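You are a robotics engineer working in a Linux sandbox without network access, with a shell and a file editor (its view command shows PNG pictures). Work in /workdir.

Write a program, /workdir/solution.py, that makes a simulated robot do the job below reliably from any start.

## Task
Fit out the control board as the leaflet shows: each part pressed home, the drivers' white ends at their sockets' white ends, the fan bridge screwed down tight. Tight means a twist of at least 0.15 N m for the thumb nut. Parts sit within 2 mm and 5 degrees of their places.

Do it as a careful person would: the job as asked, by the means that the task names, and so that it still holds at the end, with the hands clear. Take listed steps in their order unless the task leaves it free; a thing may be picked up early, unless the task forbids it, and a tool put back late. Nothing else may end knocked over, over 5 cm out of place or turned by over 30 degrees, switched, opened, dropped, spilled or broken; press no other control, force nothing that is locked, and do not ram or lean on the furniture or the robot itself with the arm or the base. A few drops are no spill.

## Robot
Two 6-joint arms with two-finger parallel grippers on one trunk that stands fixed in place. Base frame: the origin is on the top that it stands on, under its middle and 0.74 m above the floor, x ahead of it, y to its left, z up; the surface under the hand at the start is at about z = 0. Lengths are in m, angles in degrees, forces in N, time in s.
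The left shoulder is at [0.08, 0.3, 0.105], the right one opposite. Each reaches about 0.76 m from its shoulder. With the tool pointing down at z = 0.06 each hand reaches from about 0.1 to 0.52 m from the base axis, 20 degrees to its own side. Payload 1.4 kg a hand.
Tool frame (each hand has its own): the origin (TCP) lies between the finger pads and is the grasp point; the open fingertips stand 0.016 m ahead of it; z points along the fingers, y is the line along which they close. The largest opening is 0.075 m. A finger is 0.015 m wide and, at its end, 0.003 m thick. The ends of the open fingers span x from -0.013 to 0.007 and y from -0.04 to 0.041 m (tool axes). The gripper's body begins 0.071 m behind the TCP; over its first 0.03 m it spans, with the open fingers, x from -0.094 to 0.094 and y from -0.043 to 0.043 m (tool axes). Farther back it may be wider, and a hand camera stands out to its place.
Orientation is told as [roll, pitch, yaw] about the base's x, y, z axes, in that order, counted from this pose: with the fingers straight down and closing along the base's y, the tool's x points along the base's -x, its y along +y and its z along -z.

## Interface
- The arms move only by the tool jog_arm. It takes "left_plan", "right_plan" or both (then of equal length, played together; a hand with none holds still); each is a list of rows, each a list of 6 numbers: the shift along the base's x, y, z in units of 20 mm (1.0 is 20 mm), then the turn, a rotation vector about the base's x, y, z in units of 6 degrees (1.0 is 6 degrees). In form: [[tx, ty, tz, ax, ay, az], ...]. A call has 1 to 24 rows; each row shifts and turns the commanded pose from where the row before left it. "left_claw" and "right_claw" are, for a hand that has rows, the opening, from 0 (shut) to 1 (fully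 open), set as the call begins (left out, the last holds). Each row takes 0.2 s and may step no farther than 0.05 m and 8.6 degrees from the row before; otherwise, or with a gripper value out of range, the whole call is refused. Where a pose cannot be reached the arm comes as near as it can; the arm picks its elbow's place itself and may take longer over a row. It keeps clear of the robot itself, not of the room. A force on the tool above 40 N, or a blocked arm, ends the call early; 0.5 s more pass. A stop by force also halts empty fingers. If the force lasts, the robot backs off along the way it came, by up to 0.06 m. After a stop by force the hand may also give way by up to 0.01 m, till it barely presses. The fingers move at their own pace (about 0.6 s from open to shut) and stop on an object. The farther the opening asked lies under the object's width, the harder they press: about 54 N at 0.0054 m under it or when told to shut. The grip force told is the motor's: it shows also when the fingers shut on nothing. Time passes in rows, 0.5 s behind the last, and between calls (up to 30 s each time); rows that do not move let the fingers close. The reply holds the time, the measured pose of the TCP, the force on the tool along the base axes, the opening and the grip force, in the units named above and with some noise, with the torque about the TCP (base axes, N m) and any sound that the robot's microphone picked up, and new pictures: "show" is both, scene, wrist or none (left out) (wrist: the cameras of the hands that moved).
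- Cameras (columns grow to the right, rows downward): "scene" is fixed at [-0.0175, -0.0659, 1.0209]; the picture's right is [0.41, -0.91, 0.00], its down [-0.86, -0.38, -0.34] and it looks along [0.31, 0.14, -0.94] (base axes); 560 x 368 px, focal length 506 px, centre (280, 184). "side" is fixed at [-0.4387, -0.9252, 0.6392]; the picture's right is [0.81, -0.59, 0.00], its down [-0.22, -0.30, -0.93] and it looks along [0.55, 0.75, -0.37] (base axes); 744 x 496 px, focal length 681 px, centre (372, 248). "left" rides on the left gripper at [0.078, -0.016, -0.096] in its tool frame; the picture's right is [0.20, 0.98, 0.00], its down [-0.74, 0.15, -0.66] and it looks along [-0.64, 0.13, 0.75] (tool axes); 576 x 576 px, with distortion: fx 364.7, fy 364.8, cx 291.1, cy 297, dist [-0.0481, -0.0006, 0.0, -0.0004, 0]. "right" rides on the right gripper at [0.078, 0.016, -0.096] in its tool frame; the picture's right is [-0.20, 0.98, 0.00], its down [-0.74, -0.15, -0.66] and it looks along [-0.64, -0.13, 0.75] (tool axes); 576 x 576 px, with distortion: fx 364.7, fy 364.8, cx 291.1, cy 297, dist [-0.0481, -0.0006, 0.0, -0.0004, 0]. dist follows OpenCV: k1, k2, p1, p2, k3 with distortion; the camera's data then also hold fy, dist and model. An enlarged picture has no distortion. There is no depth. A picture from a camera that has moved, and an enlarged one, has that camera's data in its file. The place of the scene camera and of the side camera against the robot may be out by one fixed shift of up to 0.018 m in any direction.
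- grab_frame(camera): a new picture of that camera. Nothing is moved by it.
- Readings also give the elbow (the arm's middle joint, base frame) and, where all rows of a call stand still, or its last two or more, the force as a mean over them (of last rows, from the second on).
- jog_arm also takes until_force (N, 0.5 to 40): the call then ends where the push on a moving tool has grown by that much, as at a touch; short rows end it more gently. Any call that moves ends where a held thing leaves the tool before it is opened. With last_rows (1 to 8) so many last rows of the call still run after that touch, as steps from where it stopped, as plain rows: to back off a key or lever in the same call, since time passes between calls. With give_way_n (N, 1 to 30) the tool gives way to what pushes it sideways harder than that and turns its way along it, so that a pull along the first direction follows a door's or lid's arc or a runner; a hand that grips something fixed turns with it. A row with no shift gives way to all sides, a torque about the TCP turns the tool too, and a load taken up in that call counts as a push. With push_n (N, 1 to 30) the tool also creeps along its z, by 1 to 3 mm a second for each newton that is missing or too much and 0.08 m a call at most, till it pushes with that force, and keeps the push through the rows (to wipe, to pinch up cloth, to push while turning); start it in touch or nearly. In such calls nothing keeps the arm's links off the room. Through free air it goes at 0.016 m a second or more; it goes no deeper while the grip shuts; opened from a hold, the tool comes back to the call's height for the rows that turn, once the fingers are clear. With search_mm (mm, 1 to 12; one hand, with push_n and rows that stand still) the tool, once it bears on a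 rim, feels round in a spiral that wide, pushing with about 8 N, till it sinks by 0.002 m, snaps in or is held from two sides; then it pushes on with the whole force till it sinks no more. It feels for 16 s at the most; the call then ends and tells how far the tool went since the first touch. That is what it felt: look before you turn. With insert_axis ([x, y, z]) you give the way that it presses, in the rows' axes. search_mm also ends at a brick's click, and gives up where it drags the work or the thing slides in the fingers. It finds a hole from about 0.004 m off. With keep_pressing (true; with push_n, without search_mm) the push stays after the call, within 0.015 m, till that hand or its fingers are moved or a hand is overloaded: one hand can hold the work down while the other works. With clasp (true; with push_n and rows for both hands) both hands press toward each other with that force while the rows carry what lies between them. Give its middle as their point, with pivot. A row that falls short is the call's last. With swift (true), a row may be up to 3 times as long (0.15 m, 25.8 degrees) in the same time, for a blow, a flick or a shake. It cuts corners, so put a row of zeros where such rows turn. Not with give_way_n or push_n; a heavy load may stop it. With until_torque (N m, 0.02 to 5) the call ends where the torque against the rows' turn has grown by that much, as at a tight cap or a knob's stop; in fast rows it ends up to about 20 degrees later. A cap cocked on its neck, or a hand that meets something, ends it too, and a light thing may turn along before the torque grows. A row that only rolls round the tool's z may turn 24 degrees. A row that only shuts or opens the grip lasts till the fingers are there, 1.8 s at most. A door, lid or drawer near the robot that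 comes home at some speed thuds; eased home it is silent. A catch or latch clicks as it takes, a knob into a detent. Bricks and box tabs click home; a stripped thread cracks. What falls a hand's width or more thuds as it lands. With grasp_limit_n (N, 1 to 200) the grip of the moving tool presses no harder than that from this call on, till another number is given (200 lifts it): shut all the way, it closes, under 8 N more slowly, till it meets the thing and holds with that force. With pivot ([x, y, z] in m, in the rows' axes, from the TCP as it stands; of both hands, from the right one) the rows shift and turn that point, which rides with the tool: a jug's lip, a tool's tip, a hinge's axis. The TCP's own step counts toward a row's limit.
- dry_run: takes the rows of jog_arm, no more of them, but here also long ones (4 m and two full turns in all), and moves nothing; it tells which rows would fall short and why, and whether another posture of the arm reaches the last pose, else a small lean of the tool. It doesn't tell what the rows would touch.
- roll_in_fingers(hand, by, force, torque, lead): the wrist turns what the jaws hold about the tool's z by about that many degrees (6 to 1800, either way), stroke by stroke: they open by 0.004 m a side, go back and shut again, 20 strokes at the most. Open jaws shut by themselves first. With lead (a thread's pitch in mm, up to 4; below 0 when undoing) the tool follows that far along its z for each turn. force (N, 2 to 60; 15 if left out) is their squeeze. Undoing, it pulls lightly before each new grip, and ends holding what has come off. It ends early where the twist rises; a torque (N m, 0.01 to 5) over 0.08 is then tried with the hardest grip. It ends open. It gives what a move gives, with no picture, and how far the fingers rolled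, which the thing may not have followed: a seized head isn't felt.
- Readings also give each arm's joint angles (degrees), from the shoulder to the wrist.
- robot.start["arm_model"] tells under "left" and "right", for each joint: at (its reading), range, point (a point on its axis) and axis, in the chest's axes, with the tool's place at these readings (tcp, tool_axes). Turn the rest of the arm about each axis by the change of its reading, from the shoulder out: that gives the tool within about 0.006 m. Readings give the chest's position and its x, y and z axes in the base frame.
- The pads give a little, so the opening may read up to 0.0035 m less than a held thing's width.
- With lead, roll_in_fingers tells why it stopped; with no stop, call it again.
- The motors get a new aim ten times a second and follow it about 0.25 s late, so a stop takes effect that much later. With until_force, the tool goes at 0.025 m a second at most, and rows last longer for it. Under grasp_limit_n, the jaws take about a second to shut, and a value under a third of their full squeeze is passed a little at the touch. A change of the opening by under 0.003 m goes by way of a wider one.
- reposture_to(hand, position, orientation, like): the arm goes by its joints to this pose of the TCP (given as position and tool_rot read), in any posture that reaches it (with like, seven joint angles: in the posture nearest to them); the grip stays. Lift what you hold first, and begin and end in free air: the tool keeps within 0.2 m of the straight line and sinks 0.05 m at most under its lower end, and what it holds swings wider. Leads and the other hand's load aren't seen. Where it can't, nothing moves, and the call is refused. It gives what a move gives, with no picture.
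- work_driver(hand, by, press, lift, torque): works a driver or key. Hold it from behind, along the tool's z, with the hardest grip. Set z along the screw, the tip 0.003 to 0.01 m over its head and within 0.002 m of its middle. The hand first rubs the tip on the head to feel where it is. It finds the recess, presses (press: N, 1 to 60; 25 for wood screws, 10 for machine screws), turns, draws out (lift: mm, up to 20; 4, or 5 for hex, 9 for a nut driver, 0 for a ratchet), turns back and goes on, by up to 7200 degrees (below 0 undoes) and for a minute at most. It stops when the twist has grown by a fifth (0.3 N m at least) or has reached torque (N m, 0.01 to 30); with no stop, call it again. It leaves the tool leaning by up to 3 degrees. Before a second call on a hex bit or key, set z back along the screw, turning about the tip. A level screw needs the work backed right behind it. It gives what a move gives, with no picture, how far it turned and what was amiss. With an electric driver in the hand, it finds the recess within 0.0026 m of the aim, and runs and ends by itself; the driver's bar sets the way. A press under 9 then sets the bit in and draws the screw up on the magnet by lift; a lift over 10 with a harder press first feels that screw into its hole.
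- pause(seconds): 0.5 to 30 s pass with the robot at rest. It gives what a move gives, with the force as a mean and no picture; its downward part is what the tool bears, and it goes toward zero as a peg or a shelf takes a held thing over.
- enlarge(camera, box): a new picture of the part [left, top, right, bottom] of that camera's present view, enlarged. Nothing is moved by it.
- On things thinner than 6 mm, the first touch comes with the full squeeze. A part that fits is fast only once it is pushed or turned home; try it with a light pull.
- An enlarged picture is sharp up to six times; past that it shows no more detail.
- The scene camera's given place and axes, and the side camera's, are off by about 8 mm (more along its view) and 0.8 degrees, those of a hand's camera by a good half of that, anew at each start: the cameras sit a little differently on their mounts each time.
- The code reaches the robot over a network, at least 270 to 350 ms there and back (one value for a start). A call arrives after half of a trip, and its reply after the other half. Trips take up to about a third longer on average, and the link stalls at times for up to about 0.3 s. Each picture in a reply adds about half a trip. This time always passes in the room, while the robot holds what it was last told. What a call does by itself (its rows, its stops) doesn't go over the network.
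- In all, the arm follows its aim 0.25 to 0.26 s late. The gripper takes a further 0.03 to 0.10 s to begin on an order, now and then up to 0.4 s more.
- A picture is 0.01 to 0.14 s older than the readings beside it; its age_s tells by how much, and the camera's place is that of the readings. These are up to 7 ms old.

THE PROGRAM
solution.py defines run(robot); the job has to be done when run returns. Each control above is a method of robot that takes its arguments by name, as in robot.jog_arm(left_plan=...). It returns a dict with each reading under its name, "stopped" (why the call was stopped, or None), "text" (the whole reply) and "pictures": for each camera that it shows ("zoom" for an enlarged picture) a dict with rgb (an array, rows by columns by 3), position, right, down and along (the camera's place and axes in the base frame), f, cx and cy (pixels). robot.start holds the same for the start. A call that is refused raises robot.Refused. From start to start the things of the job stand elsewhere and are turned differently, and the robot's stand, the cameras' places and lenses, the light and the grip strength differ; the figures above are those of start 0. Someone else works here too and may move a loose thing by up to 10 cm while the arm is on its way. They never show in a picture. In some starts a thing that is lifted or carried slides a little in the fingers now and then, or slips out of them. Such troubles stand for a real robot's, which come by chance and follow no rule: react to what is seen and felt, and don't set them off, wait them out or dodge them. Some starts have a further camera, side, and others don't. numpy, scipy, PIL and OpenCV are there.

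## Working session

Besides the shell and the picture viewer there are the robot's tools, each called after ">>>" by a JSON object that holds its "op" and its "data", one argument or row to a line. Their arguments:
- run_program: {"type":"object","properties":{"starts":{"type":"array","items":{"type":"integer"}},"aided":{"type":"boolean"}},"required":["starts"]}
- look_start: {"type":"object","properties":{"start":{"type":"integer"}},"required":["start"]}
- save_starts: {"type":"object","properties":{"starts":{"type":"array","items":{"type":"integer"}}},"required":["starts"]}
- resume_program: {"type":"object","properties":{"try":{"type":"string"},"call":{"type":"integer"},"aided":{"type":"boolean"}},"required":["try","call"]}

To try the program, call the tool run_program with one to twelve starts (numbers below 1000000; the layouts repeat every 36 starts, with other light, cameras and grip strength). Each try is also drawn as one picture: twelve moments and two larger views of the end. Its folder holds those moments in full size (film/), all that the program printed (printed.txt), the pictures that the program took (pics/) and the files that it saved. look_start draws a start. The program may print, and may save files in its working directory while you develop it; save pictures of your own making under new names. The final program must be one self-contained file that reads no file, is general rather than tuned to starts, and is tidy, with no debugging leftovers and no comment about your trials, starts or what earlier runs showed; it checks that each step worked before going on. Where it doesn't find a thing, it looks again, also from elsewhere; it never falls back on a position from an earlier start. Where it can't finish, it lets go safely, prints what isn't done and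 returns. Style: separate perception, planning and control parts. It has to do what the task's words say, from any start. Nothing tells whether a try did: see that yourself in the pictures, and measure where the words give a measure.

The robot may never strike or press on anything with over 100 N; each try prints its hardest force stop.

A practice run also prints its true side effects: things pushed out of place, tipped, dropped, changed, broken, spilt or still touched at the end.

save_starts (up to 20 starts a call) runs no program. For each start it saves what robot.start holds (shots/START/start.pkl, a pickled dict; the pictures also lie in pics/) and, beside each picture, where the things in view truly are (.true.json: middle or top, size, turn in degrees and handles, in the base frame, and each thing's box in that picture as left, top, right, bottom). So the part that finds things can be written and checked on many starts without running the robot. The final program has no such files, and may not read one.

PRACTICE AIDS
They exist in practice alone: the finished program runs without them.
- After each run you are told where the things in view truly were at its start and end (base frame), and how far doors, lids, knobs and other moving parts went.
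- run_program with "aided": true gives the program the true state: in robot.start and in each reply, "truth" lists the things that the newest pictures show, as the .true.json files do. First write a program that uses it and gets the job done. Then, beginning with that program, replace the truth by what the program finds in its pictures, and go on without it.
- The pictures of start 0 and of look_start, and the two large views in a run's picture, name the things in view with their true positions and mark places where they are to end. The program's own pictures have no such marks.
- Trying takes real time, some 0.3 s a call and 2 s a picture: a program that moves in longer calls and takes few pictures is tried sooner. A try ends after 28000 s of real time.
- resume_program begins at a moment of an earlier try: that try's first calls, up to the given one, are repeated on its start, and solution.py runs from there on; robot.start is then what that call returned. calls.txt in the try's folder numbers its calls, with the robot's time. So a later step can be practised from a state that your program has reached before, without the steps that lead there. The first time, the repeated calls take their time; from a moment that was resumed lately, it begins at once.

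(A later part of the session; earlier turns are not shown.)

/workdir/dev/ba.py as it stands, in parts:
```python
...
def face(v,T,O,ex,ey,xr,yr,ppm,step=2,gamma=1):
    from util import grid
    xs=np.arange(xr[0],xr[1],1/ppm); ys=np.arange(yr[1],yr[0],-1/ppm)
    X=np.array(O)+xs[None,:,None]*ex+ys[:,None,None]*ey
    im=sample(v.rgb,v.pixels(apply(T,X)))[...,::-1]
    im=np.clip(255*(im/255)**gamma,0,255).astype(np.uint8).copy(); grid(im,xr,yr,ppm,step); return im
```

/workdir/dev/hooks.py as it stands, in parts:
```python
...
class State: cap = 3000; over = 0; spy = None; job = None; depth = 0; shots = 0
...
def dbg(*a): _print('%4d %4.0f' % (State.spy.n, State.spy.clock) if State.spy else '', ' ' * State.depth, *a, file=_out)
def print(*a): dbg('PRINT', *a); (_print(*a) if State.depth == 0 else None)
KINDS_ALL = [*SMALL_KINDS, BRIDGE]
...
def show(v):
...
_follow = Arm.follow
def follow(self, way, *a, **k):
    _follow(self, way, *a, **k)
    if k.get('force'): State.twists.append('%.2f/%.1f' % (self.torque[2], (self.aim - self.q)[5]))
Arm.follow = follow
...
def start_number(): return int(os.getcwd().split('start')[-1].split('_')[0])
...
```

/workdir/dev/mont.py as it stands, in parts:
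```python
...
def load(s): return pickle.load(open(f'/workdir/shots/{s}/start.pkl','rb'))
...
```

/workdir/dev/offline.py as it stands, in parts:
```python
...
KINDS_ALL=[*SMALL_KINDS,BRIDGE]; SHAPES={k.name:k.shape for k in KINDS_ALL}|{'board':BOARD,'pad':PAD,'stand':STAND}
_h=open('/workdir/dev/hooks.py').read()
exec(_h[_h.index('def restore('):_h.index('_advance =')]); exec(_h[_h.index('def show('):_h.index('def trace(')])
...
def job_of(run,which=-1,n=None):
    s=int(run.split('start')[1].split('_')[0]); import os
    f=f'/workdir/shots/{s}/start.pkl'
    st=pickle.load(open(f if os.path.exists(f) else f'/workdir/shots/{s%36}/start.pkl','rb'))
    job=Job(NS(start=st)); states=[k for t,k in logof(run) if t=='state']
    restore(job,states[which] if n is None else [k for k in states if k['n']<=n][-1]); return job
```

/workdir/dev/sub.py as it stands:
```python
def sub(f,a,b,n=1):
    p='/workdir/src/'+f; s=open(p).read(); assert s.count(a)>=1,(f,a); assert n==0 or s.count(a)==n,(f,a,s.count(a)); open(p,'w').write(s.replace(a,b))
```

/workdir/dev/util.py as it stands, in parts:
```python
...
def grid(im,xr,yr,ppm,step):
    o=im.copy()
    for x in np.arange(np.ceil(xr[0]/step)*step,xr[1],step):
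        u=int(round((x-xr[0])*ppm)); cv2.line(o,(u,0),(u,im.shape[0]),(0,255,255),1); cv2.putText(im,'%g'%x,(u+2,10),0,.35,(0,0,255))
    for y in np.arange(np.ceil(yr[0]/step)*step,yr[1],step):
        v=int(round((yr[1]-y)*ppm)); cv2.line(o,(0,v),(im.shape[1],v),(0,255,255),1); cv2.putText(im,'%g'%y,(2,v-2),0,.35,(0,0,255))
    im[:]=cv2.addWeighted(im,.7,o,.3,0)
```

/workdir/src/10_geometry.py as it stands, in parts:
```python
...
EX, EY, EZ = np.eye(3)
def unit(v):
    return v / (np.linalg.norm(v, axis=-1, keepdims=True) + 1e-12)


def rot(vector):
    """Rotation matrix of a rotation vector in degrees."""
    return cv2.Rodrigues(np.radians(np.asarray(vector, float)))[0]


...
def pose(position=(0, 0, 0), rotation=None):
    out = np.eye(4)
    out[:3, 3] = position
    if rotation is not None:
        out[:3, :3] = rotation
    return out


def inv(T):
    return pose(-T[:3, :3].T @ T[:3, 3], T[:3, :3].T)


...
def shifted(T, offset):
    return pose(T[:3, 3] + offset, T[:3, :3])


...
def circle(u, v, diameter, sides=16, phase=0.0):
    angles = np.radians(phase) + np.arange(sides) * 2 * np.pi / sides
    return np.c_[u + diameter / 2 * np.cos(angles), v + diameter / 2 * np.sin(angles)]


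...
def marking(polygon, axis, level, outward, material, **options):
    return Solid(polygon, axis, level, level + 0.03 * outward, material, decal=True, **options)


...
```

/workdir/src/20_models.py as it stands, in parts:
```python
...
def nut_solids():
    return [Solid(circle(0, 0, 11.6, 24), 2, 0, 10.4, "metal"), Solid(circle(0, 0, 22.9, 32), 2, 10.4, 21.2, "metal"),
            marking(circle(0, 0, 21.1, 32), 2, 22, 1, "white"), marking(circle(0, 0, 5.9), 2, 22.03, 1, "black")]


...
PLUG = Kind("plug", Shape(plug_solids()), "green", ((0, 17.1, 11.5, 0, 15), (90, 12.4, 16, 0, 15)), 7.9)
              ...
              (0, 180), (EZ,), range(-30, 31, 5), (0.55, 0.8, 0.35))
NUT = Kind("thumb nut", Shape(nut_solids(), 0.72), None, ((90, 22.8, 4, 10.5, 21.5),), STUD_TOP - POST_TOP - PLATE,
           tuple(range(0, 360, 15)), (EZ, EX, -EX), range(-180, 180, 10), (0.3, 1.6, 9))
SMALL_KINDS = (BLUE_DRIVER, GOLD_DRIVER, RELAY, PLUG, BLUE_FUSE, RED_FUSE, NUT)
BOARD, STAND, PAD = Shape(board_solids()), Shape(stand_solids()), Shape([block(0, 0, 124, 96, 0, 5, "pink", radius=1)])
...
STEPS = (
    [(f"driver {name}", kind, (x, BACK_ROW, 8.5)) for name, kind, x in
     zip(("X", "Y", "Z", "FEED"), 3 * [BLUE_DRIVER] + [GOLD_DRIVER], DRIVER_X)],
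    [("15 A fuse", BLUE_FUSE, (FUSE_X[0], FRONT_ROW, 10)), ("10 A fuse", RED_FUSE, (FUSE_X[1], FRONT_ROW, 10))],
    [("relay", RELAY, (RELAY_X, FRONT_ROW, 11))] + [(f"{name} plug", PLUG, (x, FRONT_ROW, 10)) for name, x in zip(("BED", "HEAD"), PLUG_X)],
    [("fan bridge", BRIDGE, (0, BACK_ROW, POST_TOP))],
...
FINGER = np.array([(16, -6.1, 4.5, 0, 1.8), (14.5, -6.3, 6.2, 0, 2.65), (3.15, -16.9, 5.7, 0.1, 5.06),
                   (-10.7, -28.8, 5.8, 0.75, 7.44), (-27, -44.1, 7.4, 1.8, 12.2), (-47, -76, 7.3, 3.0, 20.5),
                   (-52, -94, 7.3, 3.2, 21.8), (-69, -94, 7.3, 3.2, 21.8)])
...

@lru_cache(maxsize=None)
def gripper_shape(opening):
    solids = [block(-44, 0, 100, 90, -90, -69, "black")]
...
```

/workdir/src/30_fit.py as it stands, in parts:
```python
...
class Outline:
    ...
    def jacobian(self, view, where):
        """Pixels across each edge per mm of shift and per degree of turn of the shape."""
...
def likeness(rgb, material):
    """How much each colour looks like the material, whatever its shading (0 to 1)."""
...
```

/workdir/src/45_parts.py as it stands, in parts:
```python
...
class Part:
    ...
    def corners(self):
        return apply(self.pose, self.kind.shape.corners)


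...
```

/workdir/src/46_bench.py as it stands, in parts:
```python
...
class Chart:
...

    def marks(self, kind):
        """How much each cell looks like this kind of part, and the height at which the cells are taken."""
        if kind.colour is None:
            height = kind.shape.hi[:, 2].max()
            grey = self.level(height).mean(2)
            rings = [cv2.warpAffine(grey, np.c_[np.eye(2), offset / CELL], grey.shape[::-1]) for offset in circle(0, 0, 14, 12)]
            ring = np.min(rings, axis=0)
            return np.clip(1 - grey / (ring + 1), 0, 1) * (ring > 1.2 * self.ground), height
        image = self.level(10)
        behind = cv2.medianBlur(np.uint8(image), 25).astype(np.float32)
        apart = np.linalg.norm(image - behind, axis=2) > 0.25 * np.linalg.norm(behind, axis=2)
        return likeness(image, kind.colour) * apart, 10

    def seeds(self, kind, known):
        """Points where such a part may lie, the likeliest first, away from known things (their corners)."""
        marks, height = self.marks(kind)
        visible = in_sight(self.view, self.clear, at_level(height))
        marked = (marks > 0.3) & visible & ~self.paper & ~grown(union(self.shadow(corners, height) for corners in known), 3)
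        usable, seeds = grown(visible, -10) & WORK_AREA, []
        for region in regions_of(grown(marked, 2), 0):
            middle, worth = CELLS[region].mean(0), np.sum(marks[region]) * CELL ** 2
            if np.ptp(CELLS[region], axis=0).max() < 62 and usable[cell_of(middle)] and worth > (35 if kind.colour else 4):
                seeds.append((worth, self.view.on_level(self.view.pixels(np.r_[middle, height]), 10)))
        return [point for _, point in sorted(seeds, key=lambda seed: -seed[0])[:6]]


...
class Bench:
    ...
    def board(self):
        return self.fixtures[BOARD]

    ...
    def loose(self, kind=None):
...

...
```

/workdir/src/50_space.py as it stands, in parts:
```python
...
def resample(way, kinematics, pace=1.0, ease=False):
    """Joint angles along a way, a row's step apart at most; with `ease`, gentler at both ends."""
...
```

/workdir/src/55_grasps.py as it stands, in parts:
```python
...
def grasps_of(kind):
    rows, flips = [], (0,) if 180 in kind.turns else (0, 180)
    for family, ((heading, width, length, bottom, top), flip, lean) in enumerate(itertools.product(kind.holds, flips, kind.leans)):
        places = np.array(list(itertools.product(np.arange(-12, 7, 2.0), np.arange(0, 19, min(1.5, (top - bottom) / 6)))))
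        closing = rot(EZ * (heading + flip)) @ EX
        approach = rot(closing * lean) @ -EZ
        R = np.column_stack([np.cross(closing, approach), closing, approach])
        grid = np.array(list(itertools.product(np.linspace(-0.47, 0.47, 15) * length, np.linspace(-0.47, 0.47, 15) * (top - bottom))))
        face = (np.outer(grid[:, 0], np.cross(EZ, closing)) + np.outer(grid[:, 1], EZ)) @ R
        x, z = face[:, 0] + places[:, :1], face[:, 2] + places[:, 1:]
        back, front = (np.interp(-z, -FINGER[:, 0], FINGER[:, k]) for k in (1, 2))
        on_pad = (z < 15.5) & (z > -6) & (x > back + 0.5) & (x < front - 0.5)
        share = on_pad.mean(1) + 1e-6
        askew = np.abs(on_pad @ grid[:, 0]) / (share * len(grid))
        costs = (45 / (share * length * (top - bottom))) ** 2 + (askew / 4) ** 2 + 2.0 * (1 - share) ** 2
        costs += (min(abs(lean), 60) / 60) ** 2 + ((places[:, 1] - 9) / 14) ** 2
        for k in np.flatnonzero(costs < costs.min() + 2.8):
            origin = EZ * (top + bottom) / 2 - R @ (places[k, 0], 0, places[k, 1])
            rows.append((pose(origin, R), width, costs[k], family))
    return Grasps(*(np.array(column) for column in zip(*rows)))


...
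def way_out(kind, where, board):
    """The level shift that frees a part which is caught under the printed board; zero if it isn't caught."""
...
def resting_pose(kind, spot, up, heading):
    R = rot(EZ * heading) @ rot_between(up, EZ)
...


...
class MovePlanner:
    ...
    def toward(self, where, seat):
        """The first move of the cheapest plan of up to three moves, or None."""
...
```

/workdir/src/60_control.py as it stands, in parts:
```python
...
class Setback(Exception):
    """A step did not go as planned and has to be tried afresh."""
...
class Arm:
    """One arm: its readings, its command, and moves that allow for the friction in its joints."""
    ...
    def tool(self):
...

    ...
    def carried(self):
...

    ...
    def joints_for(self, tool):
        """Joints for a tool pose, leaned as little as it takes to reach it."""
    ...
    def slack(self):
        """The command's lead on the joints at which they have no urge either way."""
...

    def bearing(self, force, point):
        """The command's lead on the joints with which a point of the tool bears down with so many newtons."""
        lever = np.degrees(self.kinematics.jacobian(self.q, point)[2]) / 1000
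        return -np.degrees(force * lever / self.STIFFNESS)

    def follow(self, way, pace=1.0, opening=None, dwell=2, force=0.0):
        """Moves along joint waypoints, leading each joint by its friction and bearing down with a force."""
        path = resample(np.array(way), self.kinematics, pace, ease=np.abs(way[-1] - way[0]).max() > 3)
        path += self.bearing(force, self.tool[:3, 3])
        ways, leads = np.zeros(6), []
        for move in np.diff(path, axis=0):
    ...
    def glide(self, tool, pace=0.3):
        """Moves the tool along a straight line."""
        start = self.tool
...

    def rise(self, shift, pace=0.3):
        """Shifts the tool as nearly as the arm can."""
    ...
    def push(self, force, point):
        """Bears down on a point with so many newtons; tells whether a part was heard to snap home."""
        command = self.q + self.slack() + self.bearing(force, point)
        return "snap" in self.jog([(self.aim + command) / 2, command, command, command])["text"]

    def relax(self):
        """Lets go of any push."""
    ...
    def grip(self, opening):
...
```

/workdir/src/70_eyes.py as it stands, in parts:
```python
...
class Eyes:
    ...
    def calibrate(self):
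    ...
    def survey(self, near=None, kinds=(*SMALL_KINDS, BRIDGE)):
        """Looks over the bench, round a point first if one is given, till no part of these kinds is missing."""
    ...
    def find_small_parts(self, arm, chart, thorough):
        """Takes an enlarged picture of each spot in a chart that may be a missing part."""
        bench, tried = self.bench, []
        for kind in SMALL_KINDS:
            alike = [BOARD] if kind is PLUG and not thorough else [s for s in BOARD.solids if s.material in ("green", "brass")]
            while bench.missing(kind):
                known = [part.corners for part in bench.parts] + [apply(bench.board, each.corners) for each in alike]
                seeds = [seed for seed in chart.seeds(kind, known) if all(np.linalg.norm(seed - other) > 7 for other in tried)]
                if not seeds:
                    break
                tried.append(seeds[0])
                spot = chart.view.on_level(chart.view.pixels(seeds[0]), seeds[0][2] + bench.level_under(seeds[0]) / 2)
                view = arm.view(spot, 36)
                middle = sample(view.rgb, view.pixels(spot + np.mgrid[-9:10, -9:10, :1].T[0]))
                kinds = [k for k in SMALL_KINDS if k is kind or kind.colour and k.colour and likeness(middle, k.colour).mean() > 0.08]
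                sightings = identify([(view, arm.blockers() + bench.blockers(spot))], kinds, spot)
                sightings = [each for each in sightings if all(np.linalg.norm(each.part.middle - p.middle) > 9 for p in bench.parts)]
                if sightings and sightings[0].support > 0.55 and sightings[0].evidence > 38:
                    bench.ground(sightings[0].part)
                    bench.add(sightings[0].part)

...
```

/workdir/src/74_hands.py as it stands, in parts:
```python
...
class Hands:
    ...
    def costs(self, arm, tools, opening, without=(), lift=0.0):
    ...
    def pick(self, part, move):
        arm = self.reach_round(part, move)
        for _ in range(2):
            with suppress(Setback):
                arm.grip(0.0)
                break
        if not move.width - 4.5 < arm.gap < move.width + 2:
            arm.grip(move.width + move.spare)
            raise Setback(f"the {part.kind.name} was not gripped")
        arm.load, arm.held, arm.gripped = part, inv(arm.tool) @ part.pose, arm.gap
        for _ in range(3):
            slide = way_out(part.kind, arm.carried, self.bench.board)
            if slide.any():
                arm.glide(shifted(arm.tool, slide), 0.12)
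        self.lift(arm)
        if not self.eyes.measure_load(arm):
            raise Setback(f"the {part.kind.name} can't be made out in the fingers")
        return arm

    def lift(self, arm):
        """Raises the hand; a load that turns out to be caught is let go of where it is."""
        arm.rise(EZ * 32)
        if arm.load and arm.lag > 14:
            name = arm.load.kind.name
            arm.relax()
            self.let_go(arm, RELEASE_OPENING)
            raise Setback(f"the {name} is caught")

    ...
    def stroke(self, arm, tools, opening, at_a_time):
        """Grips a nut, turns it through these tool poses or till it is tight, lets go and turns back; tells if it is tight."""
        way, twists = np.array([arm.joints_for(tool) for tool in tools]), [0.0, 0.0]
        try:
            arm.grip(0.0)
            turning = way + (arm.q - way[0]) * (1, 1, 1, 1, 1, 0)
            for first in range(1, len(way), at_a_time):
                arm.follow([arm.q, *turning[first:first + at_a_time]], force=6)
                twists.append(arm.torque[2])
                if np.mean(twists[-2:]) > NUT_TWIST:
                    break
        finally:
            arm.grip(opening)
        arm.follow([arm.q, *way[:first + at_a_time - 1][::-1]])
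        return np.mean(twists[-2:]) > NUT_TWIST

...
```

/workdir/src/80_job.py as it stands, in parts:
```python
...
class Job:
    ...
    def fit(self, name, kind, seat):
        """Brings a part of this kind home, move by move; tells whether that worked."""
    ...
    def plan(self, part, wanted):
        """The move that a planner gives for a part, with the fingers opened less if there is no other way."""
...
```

```bash
cd /workdir && python3 - <<'E'
exec(open('/workdir/dev/sub.py').read())
sub('60_control.py','''        """The command's lead on the joints with which a point of the tool bears down with so many newtons."""
        lever = np.degrees(self.kinematics.jacobian(self.q, point)[2]) / 1000
        return -np.degrees(force * lever / self.STIFFNESS)

    def follow(self, way, pace=1.0, opening=None, dwell=2, force=0.0):
        """Moves along joint waypoints, leading each joint by its friction and bearing down with a force."""
        path = resample(np.array(way), self.kinematics, pace, ease=np.abs(way[-1] - way[0]).max() > 3)
        path += self.bearing(force, self.tool[:3, 3])
''','''        """The command's lead on the joints with which a point of the tool exerts this force."""
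        levers = np.degrees(self.kinematics.jacobian(self.q, point)[:3]) / 1000
        return np.degrees(force @ levers / self.STIFFNESS)

    def follow(self, way, pace=1.0, opening=None, dwell=2, bearing=0.0):
        """Moves along joint waypoints, leading each joint by its friction and by any bearing."""
        path = resample(np.array(way), self.kinematics, pace, ease=np.abs(way[-1] - way[0]).max() > 3) + bearing
''')
sub('60_control.py','self.slack() + self.bearing(force, point)','self.slack() + self.bearing(-EZ * force, point)')
sub('74_hands.py','arm.follow([arm.q, *turning[first:first + at_a_time]], force=6)','arm.follow([arm.q, *turning[first:first + at_a_time]], bearing=arm.bearing(-6 * EZ, arm.tool[:3, 3]))')
sub('74_hands.py','''        for _ in range(3):
            slide = way_out(part.kind, arm.carried, self.bench.board)
            if slide.any():
                arm.glide(shifted(arm.tool, slide), 0.12)
        self.lift(arm)
''','''        if self.way_out(arm).any():
            self.work_loose(arm)
        self.lift(arm)
''')
sub('74_hands.py','''    def lift(self, arm):
        """Raises the hand; a load that turns out to be caught is let go of where it is."""
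        arm.rise(EZ * 32)
        if arm.load and arm.lag > 14:
''','''    def way_out(self, arm):
        return way_out(arm.load.kind, arm.carried, self.bench.board)

    def work_loose(self, arm):
        """Draws a load that is caught in the printed board out sideways, twisting it to and fro."""
        start, outward = arm.carried, unit(self.way_out(arm))
        for stroke in range(40):
            if not self.way_out(arm).any():
                break
            origin = arm.carried[:3, 3]
            twisted = pose((*origin[:2], start[2, 3]), rot(EZ * 16 * (-1) ** stroke) @ start[:3, :3])
            pull = outward * min(9 + stroke / 2, 20)
            arm.follow([arm.q, arm.joints_for(twisted @ inv(arm.held))], dwell=0, bearing=arm.bearing(pull, origin))
        arm.relax()

    def lift(self, arm):
        """Raises the hand; a load that turns out to be caught is let go of where it is."""
        arm.rise(EZ * 32)
        if arm.load and (arm.lag > 14 or self.way_out(arm).any()):
''')
# nut
sub('20_models.py','''marking(circle(0, 0, 21.1, 32), 2, 22, 1, "white"), marking(circle(0, 0, 5.9), 2, 22.03, 1, "black")]''','''marking(circle(0, 0, 21.1, 32), 2, 22, 1, "white"), marking(circle(0, 0, 5.9), 2, 22.03, 1, "black"),
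            marking(circle(0, 0, 5.9), 2, 0, -1, "black")]''')
sub('20_models.py','((90, 22.8, 4, 10.5, 21.5),), STUD','((90, 22.8, 4, 10.5, 21.5), (90, 11.6, 4, 0, 10.4)), STUD')
sub('55_grasps.py','''        face = (np.outer(grid[:, 0], np.cross(EZ, closing)) + np.outer(grid[:, 1], EZ)) @ R
        x, z = face[:, 0] + places[:, :1], face[:, 2] + places[:, 1:]
        back, front = (np.interp(-z, -FINGER[:, 0], FINGER[:, k]) for k in (1, 2))
        on_pad = (z < 15.5) & (z > -6) & (x > back + 0.5) & (x < front - 0.5)
''','''        face = np.outer(grid[:, 0], np.cross(EZ, closing)) + np.outer(grid[:, 1], EZ)
        wider = kind.shape.corners[np.abs(kind.shape.corners @ closing) > width / 2 + 1] - EZ * (top + bottom) / 2
        on_pad, in_the_way = beside_finger(face @ R, places, -0.5), beside_finger(wider @ R, places, 1.5).any(1)
''')
sub('55_grasps.py','''((places[:, 1] - 9) / 14) ** 2
        for k in np.flatnonzero(costs < costs.min() + 2.8):''','''((places[:, 1] - 9) / 14) ** 2 + 99 * in_the_way
        for k in np.flatnonzero(costs < min(costs.min() + 2.8, 30)):''')
sub('55_grasps.py','''@lru_cache(maxsize=None)
def grasps_of(kind):''','''def beside_finger(points, places, margin):
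    """Which points, shifted to each place (x, z) in the tool's frame, lie within a finger's outline."""
    x, z = points[:, 0] + places[:, :1], points[:, 2] + places[:, 1:]
    back, front = (np.interp(-z, -FINGER[:, 0], FINGER[:, k]) for k in (1, 2))
    return (z < 16 + margin) & (z > -6) & (x > back - margin) & (x < front + margin)


@lru_cache(maxsize=None)
def grasps_of(kind):''')
sub('46_bench.py','''    def marks(self, kind):
        """How much each cell looks like this kind of part, and the height at which the cells are taken."""
        if kind.colour is None:
            height = kind.shape.hi[:, 2].max()
''','''    def marks(self, cue):
        """How much each cell shows a cue (a colour, a gleam or a nut's hole), and the height at which the cells are taken."""
        if cue == "hole":
            height = NUT.shape.hi[:, 2].max()
''')
sub('46_bench.py','''        return likeness(image, kind.colour) * apart, 10

    def seeds(self, kind, known):
        """Points where such a part may lie, the likeliest first, away from known things (their corners)."""
        marks, height = self.marks(kind)
''','''        gleaming = (np.ptp(image, axis=2) < 0.25 * image.max(2)) & (image.mean(2) > behind.mean(2))
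        return np.float32(gleaming if cue == "gleam" else likeness(image, cue)) * apart, 10

    def seeds(self, cue, known):
        """Points that show a cue, the likeliest first, away from known things (their corners)."""
        marks, height = self.marks(cue)
''')
sub('46_bench.py','(35 if kind.colour else 4)','(4 if cue == "hole" else 35)')
sub('70_eyes.py','''        for kind in SMALL_KINDS:
            alike = [BOARD] if kind is PLUG and not thorough else [s for s in BOARD.solids if s.material in ("green", "brass")]
''','''        for kind, cue in [(kind, kind.colour or "hole") for kind in SMALL_KINDS] + [(NUT, "gleam")] * thorough:
            lookalikes = ("white", "metal") if cue == "gleam" else ("green", "brass")
            alike = [BOARD] if kind is PLUG and not thorough else [solid for solid in BOARD.solids if solid.material in lookalikes]
''')
sub('70_eyes.py','chart.seeds(kind, known)','chart.seeds(cue, known)')
E
sed -i "s/    if k.get('force'): State.twists/    if sys._getframe(1).f_code.co_name == 'work_loose': dbg('loose', np.round(self.carried[:3, 3], 1), np.round(difference(self.carried, self.load.pose), 1), 'lag %.0f' % self.lag, _force(self), State.spy.last[self.side + '_torque'])\n    if sys._getframe(1).f_code.co_name == 'stroke' and 'bearing' in k: State.twists/" dev/hooks.py; grep -n "def marking" -A8 src/10_geometry.py; cat dev/build.sh
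cat > dev/t50.py <<'E'
exec(open('/workdir/dev/offline.py').read())
for k in KINDS_ALL:
    g=grasps_of(k); print(k.name,len(g.poses),np.unique(g.widths,return_counts=True),g.costs.max())
job=job_of('019_start4')
nut=job.bench.loose(NUT)[0]; seat=job.bench.board@pose(STEPS[4][0][2])
rng=np.random.default_rng(0)
for up in (-EZ,EX):
  for spot in [(250,-150),(170,-180),(330,-230),(200,20),(440,-260)]:
    nut.pose=resting_pose(NUT,spot,up,rng.uniform(0,360)); t=time.process_time()
    for step in range(4):
        m=job.plan(nut,lambda p:p.toward(nut.pose,seat))
        print(up,spot,show(m),'%.0f s'%(time.process_time()-t))
        if m is None or m.final: break
        nut.pose=m.target
E
python3 dev/t50.py
```

```text
109:def marking(polygon, axis, level, outward, material, **options):
110-    return Solid(polygon, axis, level, level + 0.03 * outward, material, decal=True, **options)
111-
112-
113-class Shape:
114-    """A rigid thing made of solids, ready for casting rays and for tracing its edges.
115-
116-    A `crispness` under 1 stands for edges that are ragged or faint even in a good picture.
117-    """
#!/bin/bash
# build.sh [dev files...]: sources, then any development additions
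cd /workdir; cat src/*.py "$@" > solution.py; python3 -m py_compile solution.py && wc -l solution.py
blue driver 30652 (array([15.2, 20.4]), array([15648, 15004])) 3.926457842000681
gold driver 30652 (array([15.2, 20.4]), array([15648, 15004])) 3.926457842000681
relay 33460 (array([15.2, 22.6]), array([16128, 17332])) 4.147740826409926
plug 32440 (array([12.4, 17.1]), array([16244, 16196])) 3.88813669788844
blue fuse 13912 (array([ 4.9, 19.1]), array([7762, 6150])) 4.397811023151343
red fuse 13912 (array([ 4.9, 19.1]), array([7762, 6150])) 4.397811023151343
thumb nut 3026 (array([11.6, 22.8]), array([ 148, 2878])) 15.614193058637085
fan bridge 1388 (array([44.2]), array([1388])) 3.588938867083912
[-0. -0. -1.] (250, -150) Move(15.5 R w12+11 lean 40>-50 [188. 109.] up[-1.  0.  0.] org[ 1.3 -0.  11. ]) 6 s
[-0. -0. -1.] (250, -150) Move(1.7 L w23+11 lean -50>40 final up[0. 0. 1.] org[-8.3  0.  22.8]) 11 s
[-0. -0. -1.] (170, -180) None 12 s
[-0. -0. -1.] (330, -230) Move(17.8 R w12+11 lean 40>-50 [188. 109.] up[-1.  0.  0.] org[-2.7  0.   9.5]) 6 s
[-0. -0. -1.] (330, -230) Move(1.7 L w23+11 lean -50>40 final up[0. 0. 1.] org[-8.3  0.  22.8]) 11 s
[-0. -0. -1.] (200, 20) Move(15.5 L w12+11 lean 40>-50 [192. 131.] up[-1.  0.  0.] org[ 1.3 -0.  11. ]) 6 s
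[-0. -0. -1.] (200, 20) Move(1.7 R w23+11 lean -50>40 final up[0. 0. 1.] org[-8.3  0.  22.8]) 11 s
[-0. -0. -1.] (440, -260) Move(15.5 R w12+11 lean 40>-50 [188. 109.] up[-1.  0.  0.] org[ 1.3 -0.  11. ]) 5 s
[-0. -0. -1.] (440, -260) Move(1.7 L w23+11 lean -50>40 final up[0. 0. 1.] org[-8.3  0.  22.8]) 11 s
[1. 0. 0.] (250, -150) Move(1.7 L w23+11 lean -50>40 final up[0. 0. 1.] org[-8.3  0.  22.8]) 5 s
[1. 0. 0.] (170, -180) None 10 s
[1. 0. 0.] (330, -230) Move(3.4 L w23+11 lean -40>50 final up[0. 0. 1.] org[-10.3   0.   22.3]) 5 s
[1. 0. 0.] (200, 20) Move(2.3 L w23+11 lean 20>-70 final up[0. 0. 1.] org[15.  -0.  17.5]) 5 s
[1. 0. 0.] (440, -260) Move(1.9 R w23+11 lean -40>50 final up[0. 0. 1.] org[-12.3   0.   20.8]) 5 s
```

```bash
cd /workdir && cat > dev/e8.py <<'E'
# partial jobs and dropped parts
ONLY = {18: ['driver FEED'], 32: ['driver FEED'], 24: ['driver FEED'], 4: ['fan bridge', 'left nut', 'right nut'], 12: ['driver X', '15 A fuse', 'relay', 'BED plug']}
DROPS = {4: {'thumb nut': [0.5, 0.3]}, 12: {'blue driver': [0.5], 'blue fuse': [0.5], 'relay': [0.4], 'plug': [0.7]}}
State.cap = {4: 1400, 12: 1300}.get(start_number(), 800 if start_number() < 36 else 3800)
_carry_out = Job.carry_out
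def carry_out(self):
    if start_number() not in ONLY: return _carry_out(self)
    self.eyes.calibrate(); self.eyes.survey()
    for step in STEPS:
        for name, kind, place in step:
            if name in ONLY[start_number()] and self.fit(name, kind, self.bench.board @ pose(place)): self.undone.remove(name)
Job.carry_out = carry_out
_follow2 = Arm.follow
def follow(self, way, *a, **k):
    drops = DROPS.get(start_number(), {}).get(self.load.kind.name) if self.load else None
    if drops and sys._getframe(1).f_code.co_name == 'move' and len(way) > 4 and self.gap > 2:
        cut = max(int(len(way) * drops.pop(0)), 2)
        _follow2(self, way[:cut], *a, **k); dbg('DROP', show(self.load), np.round(self.carried[:3, 3]))
        self.grip(self.gap + 10); self.grip(0.0)
        raise Setback('dropped')
    return _follow2(self, way, *a, **k)
_follow2_code = None
Arm.follow = follow
E
python3 - <<'E'
p='/workdir/dev/hooks.py'; s=open(p).read()
s=s.replace("""    _follow(self, way, *a, **k)
    if sys._getframe(1).f_code.co_name == 'work_loose':""","""    _follow(self, way, *a, **k); callers = [sys._getframe(i).f_code.co_name for i in (1, 2)]
    if 'work_loose' in callers:""").replace("if sys._getframe(1).f_code.co_name == 'stroke' and 'bearing' in k","if 'stroke' in callers and 'bearing' in k")
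open(p,'w').write(s)
E
grep -n "def follow" -A5 dev/hooks.py | cut -c1-150; dev/build.sh dev/hooks.py dev/e8.py
```

```text
122:def follow(self, way, *a, **k):
123-    _follow(self, way, *a, **k); callers = [sys._getframe(i).f_code.co_name for i in (1, 2)]
124-    if 'work_loose' in callers: dbg('loose', np.round(self.carried[:3, 3], 1), np.round(difference(self.carried, self.load.pose), 1), 'lag %.0f' %
125-    if 'stroke' in callers and 'bearing' in k: State.twists.append('%.2f/%.1f' % (self.torque[2], (self.aim - self.q)[5]))
126-Arm.follow = follow
127-_stroke = Hands.stroke
2741 solution.py
```

>>> {"op": "run_program", "data": {
  "starts": [4,12,18,32,24]
}}

```text
start 4: the program ran to its end; ended at 1208 s after 474 calls; force stops 0; side effects: none; picture: runs/020_start4/film.png
truly, at the start (base frame, m): fan bridge middle [0.455, 0.178, 0.008], turned -85.0 degrees; stepper driver middle [0.328, 0.307, 0.017], turned 65.0 degrees; stepper driver middle [0.083, 0.116, 0.012], turned 82.0 degrees; stepper driver middle [0.109, 0.158, 0.012], turned -40.0 degrees; stepper driver middle [0.285, 0.132, 0.012], turned -139.0 degrees; terminal plug middle [0.103, -0.058, 0.012], turned -161.0 degrees; terminal plug middle [0.371, -0.204, 0.012], turned -120.0 degrees; blade fuse middle [0.216, -0.087, 0.002], turned -69.0 degrees; blade fuse middle [0.426, -0.159, 0.002], turned 50.0 degrees; plug-in relay middle [0.479, -0.093, 0.017], turned 153.0 degrees; thumb nut middle [0.163, -0.182, 0.011], turned 71.0 degrees; thumb nut middle [0.447, -0.333, 0.011], turned -173.0 degrees; antistatic pad middle [0.318, 0.252, 0.003], turned -90.0 degrees; parts stand middle [0.29, -0.23, 0.008], turned -90.0 degrees; magnifying glass middle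 [0.57, 0.33, 0.009], turned 176.0 degrees; turntable platter middle [0.408, 0.465, 0.018], turned 20.0 degrees
truly, at the end (base frame, m): fan bridge middle [0.377, -0.015, 0.054], turned -90.0 degrees; stepper driver middle [0.328, 0.307, 0.017], turned 65.0 degrees; stepper driver middle [0.083, 0.116, 0.012], turned 82.0 degrees; stepper driver middle [0.109, 0.158, 0.012], turned -40.0 degrees; stepper driver middle [0.285, 0.132, 0.012], turned -139.0 degrees; terminal plug middle [0.103, -0.058, 0.012], turned -161.0 degrees; terminal plug middle [0.371, -0.204, 0.012], turned -120.0 degrees; blade fuse middle [0.216, -0.087, 0.002], turned -69.0 degrees; blade fuse middle [0.426, -0.159, 0.002], turned 50.0 degrees; plug-in relay middle [0.479, -0.093, 0.017], turned 153.0 degrees; thumb nut middle [0.377, 0.061, 0.063], turned 4.0 degrees; thumb nut middle [0.377, -0.091, 0.063], turned 147.0 degrees; planet gear middle [0.258, 0.401, 0.007], turned -24.0 degrees; scrap tray middle [0.275, -0.42, 0.014], turned -90.0 degrees; planet gear middle [0.276, 0.476, 0.007], turned -46.0 degrees; new hotend middle [0.268, -0.527, 0.011], turned -96.0 degrees
Not done: driver X, driver Y, driver Z, driver FEED, 15 A fuse, 10 A fuse, relay, BED plug, HEAD plug

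start 12: the program ran to its end; ended at 1309 s after 533 calls; force stops 0; side effects: none; picture: runs/020_start12/film.png
truly, at the start (base frame, m): fan bridge middle [0.379, 0.212, 0.008], turned -95.0 degrees; stepper driver middle [0.289, 0.257, 0.012], turned -118.0 degrees; stepper driver middle [0.162, 0.09, 0.017], turned 62.0 degrees; stepper driver middle [0.199, 0.222, 0.012], turned 47.0 degrees; stepper driver middle [0.212, 0.043, 0.017], turned -103.0 degrees; terminal plug middle [0.193, -0.245, 0.012], turned -59.0 degrees; terminal plug middle [0.181, -0.022, 0.012], turned 55.0 degrees; blade fuse middle [0.444, -0.286, 0.002], turned 43.0 degrees; blade fuse middle [0.477, 0.05, 0.002], turned 153.0 degrees; plug-in relay middle [0.386, -0.248, 0.017], turned -148.0 degrees; thumb nut middle [0.397, -0.15, 0.011], turned 169.0 degrees; thumb nut middle [0.468, -0.036, 0.011], turned 173.0 degrees; parts stand middle [0.29, -0.23, 0.008], turned -90.0 degrees; magnifying glass middle [0.57, 0.33, 0.009], turned 176.0 degrees; turntable platter middle [0.408, 0.465, 0.018], turned 20.0 degrees; planet gear middle [0.258, 0.401, 0.007], turned -24.0 degrees
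truly, at the end (base frame, m): fan bridge middle [0.379, 0.212, 0.008], turned -95.0 degrees; stepper driver middle [0.289, 0.257, 0.012], turned -118.0 degrees; stepper driver middle [0.235, -0.056, 0.008], turned 17.0 degrees; stepper driver middle [0.199, 0.222, 0.012], turned 47.0 degrees; stepper driver middle [0.203, 0.099, 0.017], turned -139.0 degrees; terminal plug middle [0.193, -0.245, 0.012], turned -59.0 degrees; terminal plug middle [0.181, -0.022, 0.012], turned 55.0 degrees; blade fuse middle [0.319, -0.012, 0.028], turned 90.0 degrees; blade fuse middle [0.477, 0.05, 0.002], turned 153.0 degrees; plug-in relay middle [0.319, -0.081, 0.037], turned -90.0 degrees; thumb nut middle [0.397, -0.15, 0.011], turned 169.0 degrees; thumb nut middle [0.468, -0.036, 0.011], turned 173.0 degrees; scrap tray middle [0.275, -0.42, 0.014], turned -90.0 degrees; planet gear middle [0.258, 0.401, 0.007], turned -24.0 degrees; planet gear middle [0.276, 0.476, 0.007], turned -46.0 degrees; new hotend middle [0.268, -0.527, 0.011], turned -96.0 degrees

start 18: the program ran to its end; ended at 607 s after 232 calls; force stops 0; side effects: none; picture: runs/020_start18/film.png
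truly, at the start (base frame, m): fan bridge middle [0.384, 0.22, 0.008], turned -98.0 degrees; stepper driver middle [0.309, 0.255, 0.014], turned -119.0 degrees; stepper driver middle [0.177, 0.091, 0.012], turned 118.0 degrees; stepper driver middle [0.234, 0.175, 0.017], turned -58.0 degrees; stepper driver middle [0.348, 0.065, 0.018], turned 43.0 degrees; terminal plug middle [0.445, -0.041, 0.009], turned 174.0 degrees; terminal plug middle [0.291, -0.332, 0.012], turned 8.0 degrees; blade fuse middle [0.25, -0.101, 0.002], turned 96.0 degrees; blade fuse middle [0.522, -0.257, 0.002], turned 106.0 degrees; plug-in relay middle [0.45, -0.156, 0.017], turned 107.0 degrees; thumb nut middle [0.396, -0.147, 0.011], turned -106.0 degrees; thumb nut middle [0.228, -0.029, 0.011], turned -15.0 degrees; parts stand middle [0.29, -0.23, 0.008], turned -90.0 degrees; magnifying glass middle [0.57, 0.33, 0.009], turned 176.0 degrees; antistatic pad middle [0.248, 0.235, 0.003], turned -90.0 degrees; turntable platter middle [0.408, 0.465, 0.018], turned 20.0 degrees
truly, at the end (base frame, m): fan bridge middle [0.384, 0.22, 0.008], turned -98.0 degrees; stepper driver middle [0.309, 0.255, 0.014], turned -119.0 degrees; stepper driver middle [0.177, 0.091, 0.012], turned 118.0 degrees; stepper driver middle [0.234, 0.175, 0.017], turned -58.0 degrees; stepper driver middle [0.377, -0.06, 0.029], turned -90.0 degrees; terminal plug middle [0.445, -0.041, 0.009], turned 174.0 degrees; terminal plug middle [0.291, -0.332, 0.012], turned 8.0 degrees; blade fuse middle [0.25, -0.101, 0.002], turned 96.0 degrees; blade fuse middle [0.522, -0.257, 0.002], turned 106.0 degrees; plug-in relay middle [0.45, -0.156, 0.017], turned 107.0 degrees; thumb nut middle [0.396, -0.147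, 0.011], turned -106.0 degrees; thumb nut middle [0.228, -0.029, 0.011], turned -15.0 degrees; scrap tray middle [0.275, -0.42, 0.014], turned -90.0 degrees; planet gear middle [0.258, 0.401, 0.007], turned -24.0 degrees; planet gear middle [0.276, 0.476, 0.007], turned -46.0 degrees; new hotend middle [0.268, -0.527, 0.011], turned -96.0 degrees
Not done: driver X, driver Y, driver Z, 15 A fuse, 10 A fuse, relay, BED plug, HEAD plug, fan bridge, left nut, right nut

start 32: the program ran to its end; ended at 521 s after 209 calls; force stops 2, the hardest at 40 N; side effects: none; picture: runs/020_start32/film.png
truly, at the start (base frame, m): fan bridge middle [0.444, 0.118, 0.008], turned -68.0 degrees; stepper driver middle [0.346, 0.136, 0.012], turned -20.0 degrees; stepper driver middle [0.259, 0.109, 0.012], turned -123.0 degrees; stepper driver middle [0.264, 0.248, 0.017], turned -35.0 degrees; stepper driver middle [0.353, 0.057, 0.018], turned -33.0 degrees; terminal plug middle [0.247, -0.032, 0.006], turned 109.0 degrees; terminal plug middle [0.167, -0.233, 0.012], turned 41.0 degrees; blade fuse middle [0.484, -0.046, 0.002], turned 79.0 degrees; blade fuse middle [0.327, -0.205, 0.007], turned 32.0 degrees; plug-in relay middle [0.437, -0.116, 0.017], turned 27.0 degrees; thumb nut middle [0.208, -0.207, 0.011], turned 6.0 degrees; thumb nut middle [0.23, 0.017, 0.011], turned -129.0 degrees; parts stand middle [0.318, -0.259, 0.008], turned -86.0 degrees; antistatic pad middle [0.299, 0.245, 0.003], turned -65.0 degrees; magnifying glass middle [0.57, 0.33, 0.009], turned 176.0 degrees; turntable platter middle [0.408, 0.465, 0.018], turned 20.0 degrees
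truly, at the end (base frame, m): fan bridge middle [0.444, 0.118, 0.008], turned -68.0 degrees; stepper driver middle [0.346, 0.136, 0.012], turned -20.0 degrees; stepper driver middle [0.259, 0.109, 0.012], turned -123.0 degrees; stepper driver middle [0.264, 0.248, 0.017], turned -35.0 degrees; stepper driver middle [0.377, -0.06, 0.029], turned -90.0 degrees; terminal plug middle [0.247, -0.032, 0.006], turned 109.0 degrees; terminal plug middle [0.167, -0.233, 0.012], turned 41.0 degrees; blade fuse middle [0.484, -0.046, 0.002], turned 79.0 degrees; blade fuse middle [0.327, -0.205, 0.007], turned 32.0 degrees; plug-in relay middle [0.437, -0.116, 0.017], turned 27.0 degrees; thumb nut middle [0.208, -0.207, 0.011], turned 6.0 degrees; thumb nut middle [0.23, 0.017, 0.011], turned -129.0 degrees; scrap tray middle [0.275, -0.42, 0.014], turned -90.0 degrees; planet gear middle [0.258, 0.401, 0.007], turned -24.0 degrees; new hotend middle [0.268, -0.527, 0.011], turned -96.0 degrees; turntable platter middle [0.408, 0.465, 0.018], turned 20.0 degrees
Not done: driver X, driver Y, driver Z, 15 A fuse, 10 A fuse, relay, BED plug, HEAD plug, fan bridge, left nut, right nut

start 24: the program ran to its end; ended at 497 s after 191 calls; force stops 0; side effects: none; picture: runs/020_start24/film.png
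truly, at the start (base frame, m): fan bridge middle [0.344, 0.236, 0.008], turned -95.0 degrees; stepper driver middle [0.237, 0.189, 0.017], turned 15.0 degrees; stepper driver middle [0.168, 0.16, 0.017], turned 179.0 degrees; stepper driver middle [0.139, 0.239, 0.012], turned -106.0 degrees; stepper driver middle [0.289, 0.025, 0.018], turned -4.0 degrees; terminal plug middle [0.241, -0.107, 0.012], turned 99.0 degrees; terminal plug middle [0.375, -0.154, 0.012], turned -106.0 degrees; blade fuse middle [0.185, 0.062, 0.002], turned 93.0 degrees; blade fuse middle [0.165, -0.029, 0.002], turned 104.0 degrees; plug-in relay middle [0.412, -0.288, 0.017], turned -152.0 degrees; thumb nut middle [0.425, -0.158, 0.011], turned 90.0 degrees; thumb nut middle [0.186, -0.074, 0.011], turned 98.0 degrees; parts stand middle [0.29, -0.23, 0.008], turned -90.0 degrees; magnifying glass middle [0.57, 0.33, 0.009], turned 176.0 degrees; turntable platter middle [0.408, 0.465, 0.018], turned 20.0 degrees; planet gear middle [0.258, 0.401, 0.007], turned -24.0 degrees
truly, at the end (base frame, m): fan bridge middle [0.344, 0.236, 0.008], turned -95.0 degrees; stepper driver middle [0.237, 0.189, 0.017], turned 15.0 degrees; stepper driver middle [0.168, 0.16, 0.017], turned 179.0 degrees; stepper driver middle [0.139, 0.239, 0.012], turned -106.0 degrees; stepper driver middle [0.377, -0.06, 0.029], turned -91.0 degrees; terminal plug middle [0.241, -0.107, 0.012], turned 99.0 degrees; terminal plug middle [0.375, -0.154, 0.012], turned -106.0 degrees; blade fuse middle [0.185, 0.062, 0.002], turned 93.0 degrees; blade fuse middle [0.165, -0.029, 0.002], turned 104.0 degrees; plug-in relay middle [0.412, -0.288, 0.017], turned -152.0 degrees; thumb nut middle [0.425, -0.158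, 0.011], turned 90.0 degrees; thumb nut middle [0.186, -0.074, 0.011], turned 98.0 degrees; scrap tray middle [0.275, -0.42, 0.014], turned -90.0 degrees; planet gear middle [0.258, 0.401, 0.007], turned -24.0 degrees; new hotend middle [0.268, -0.527, 0.011], turned -96.0 degrees; turntable platter middle [0.408, 0.465, 0.018], turned 20.0 degrees
Not done: driver X, driver Y, driver Z, 15 A fuse, 10 A fuse, relay, BED plug, HEAD plug, fan bridge, left nut, right nut
```

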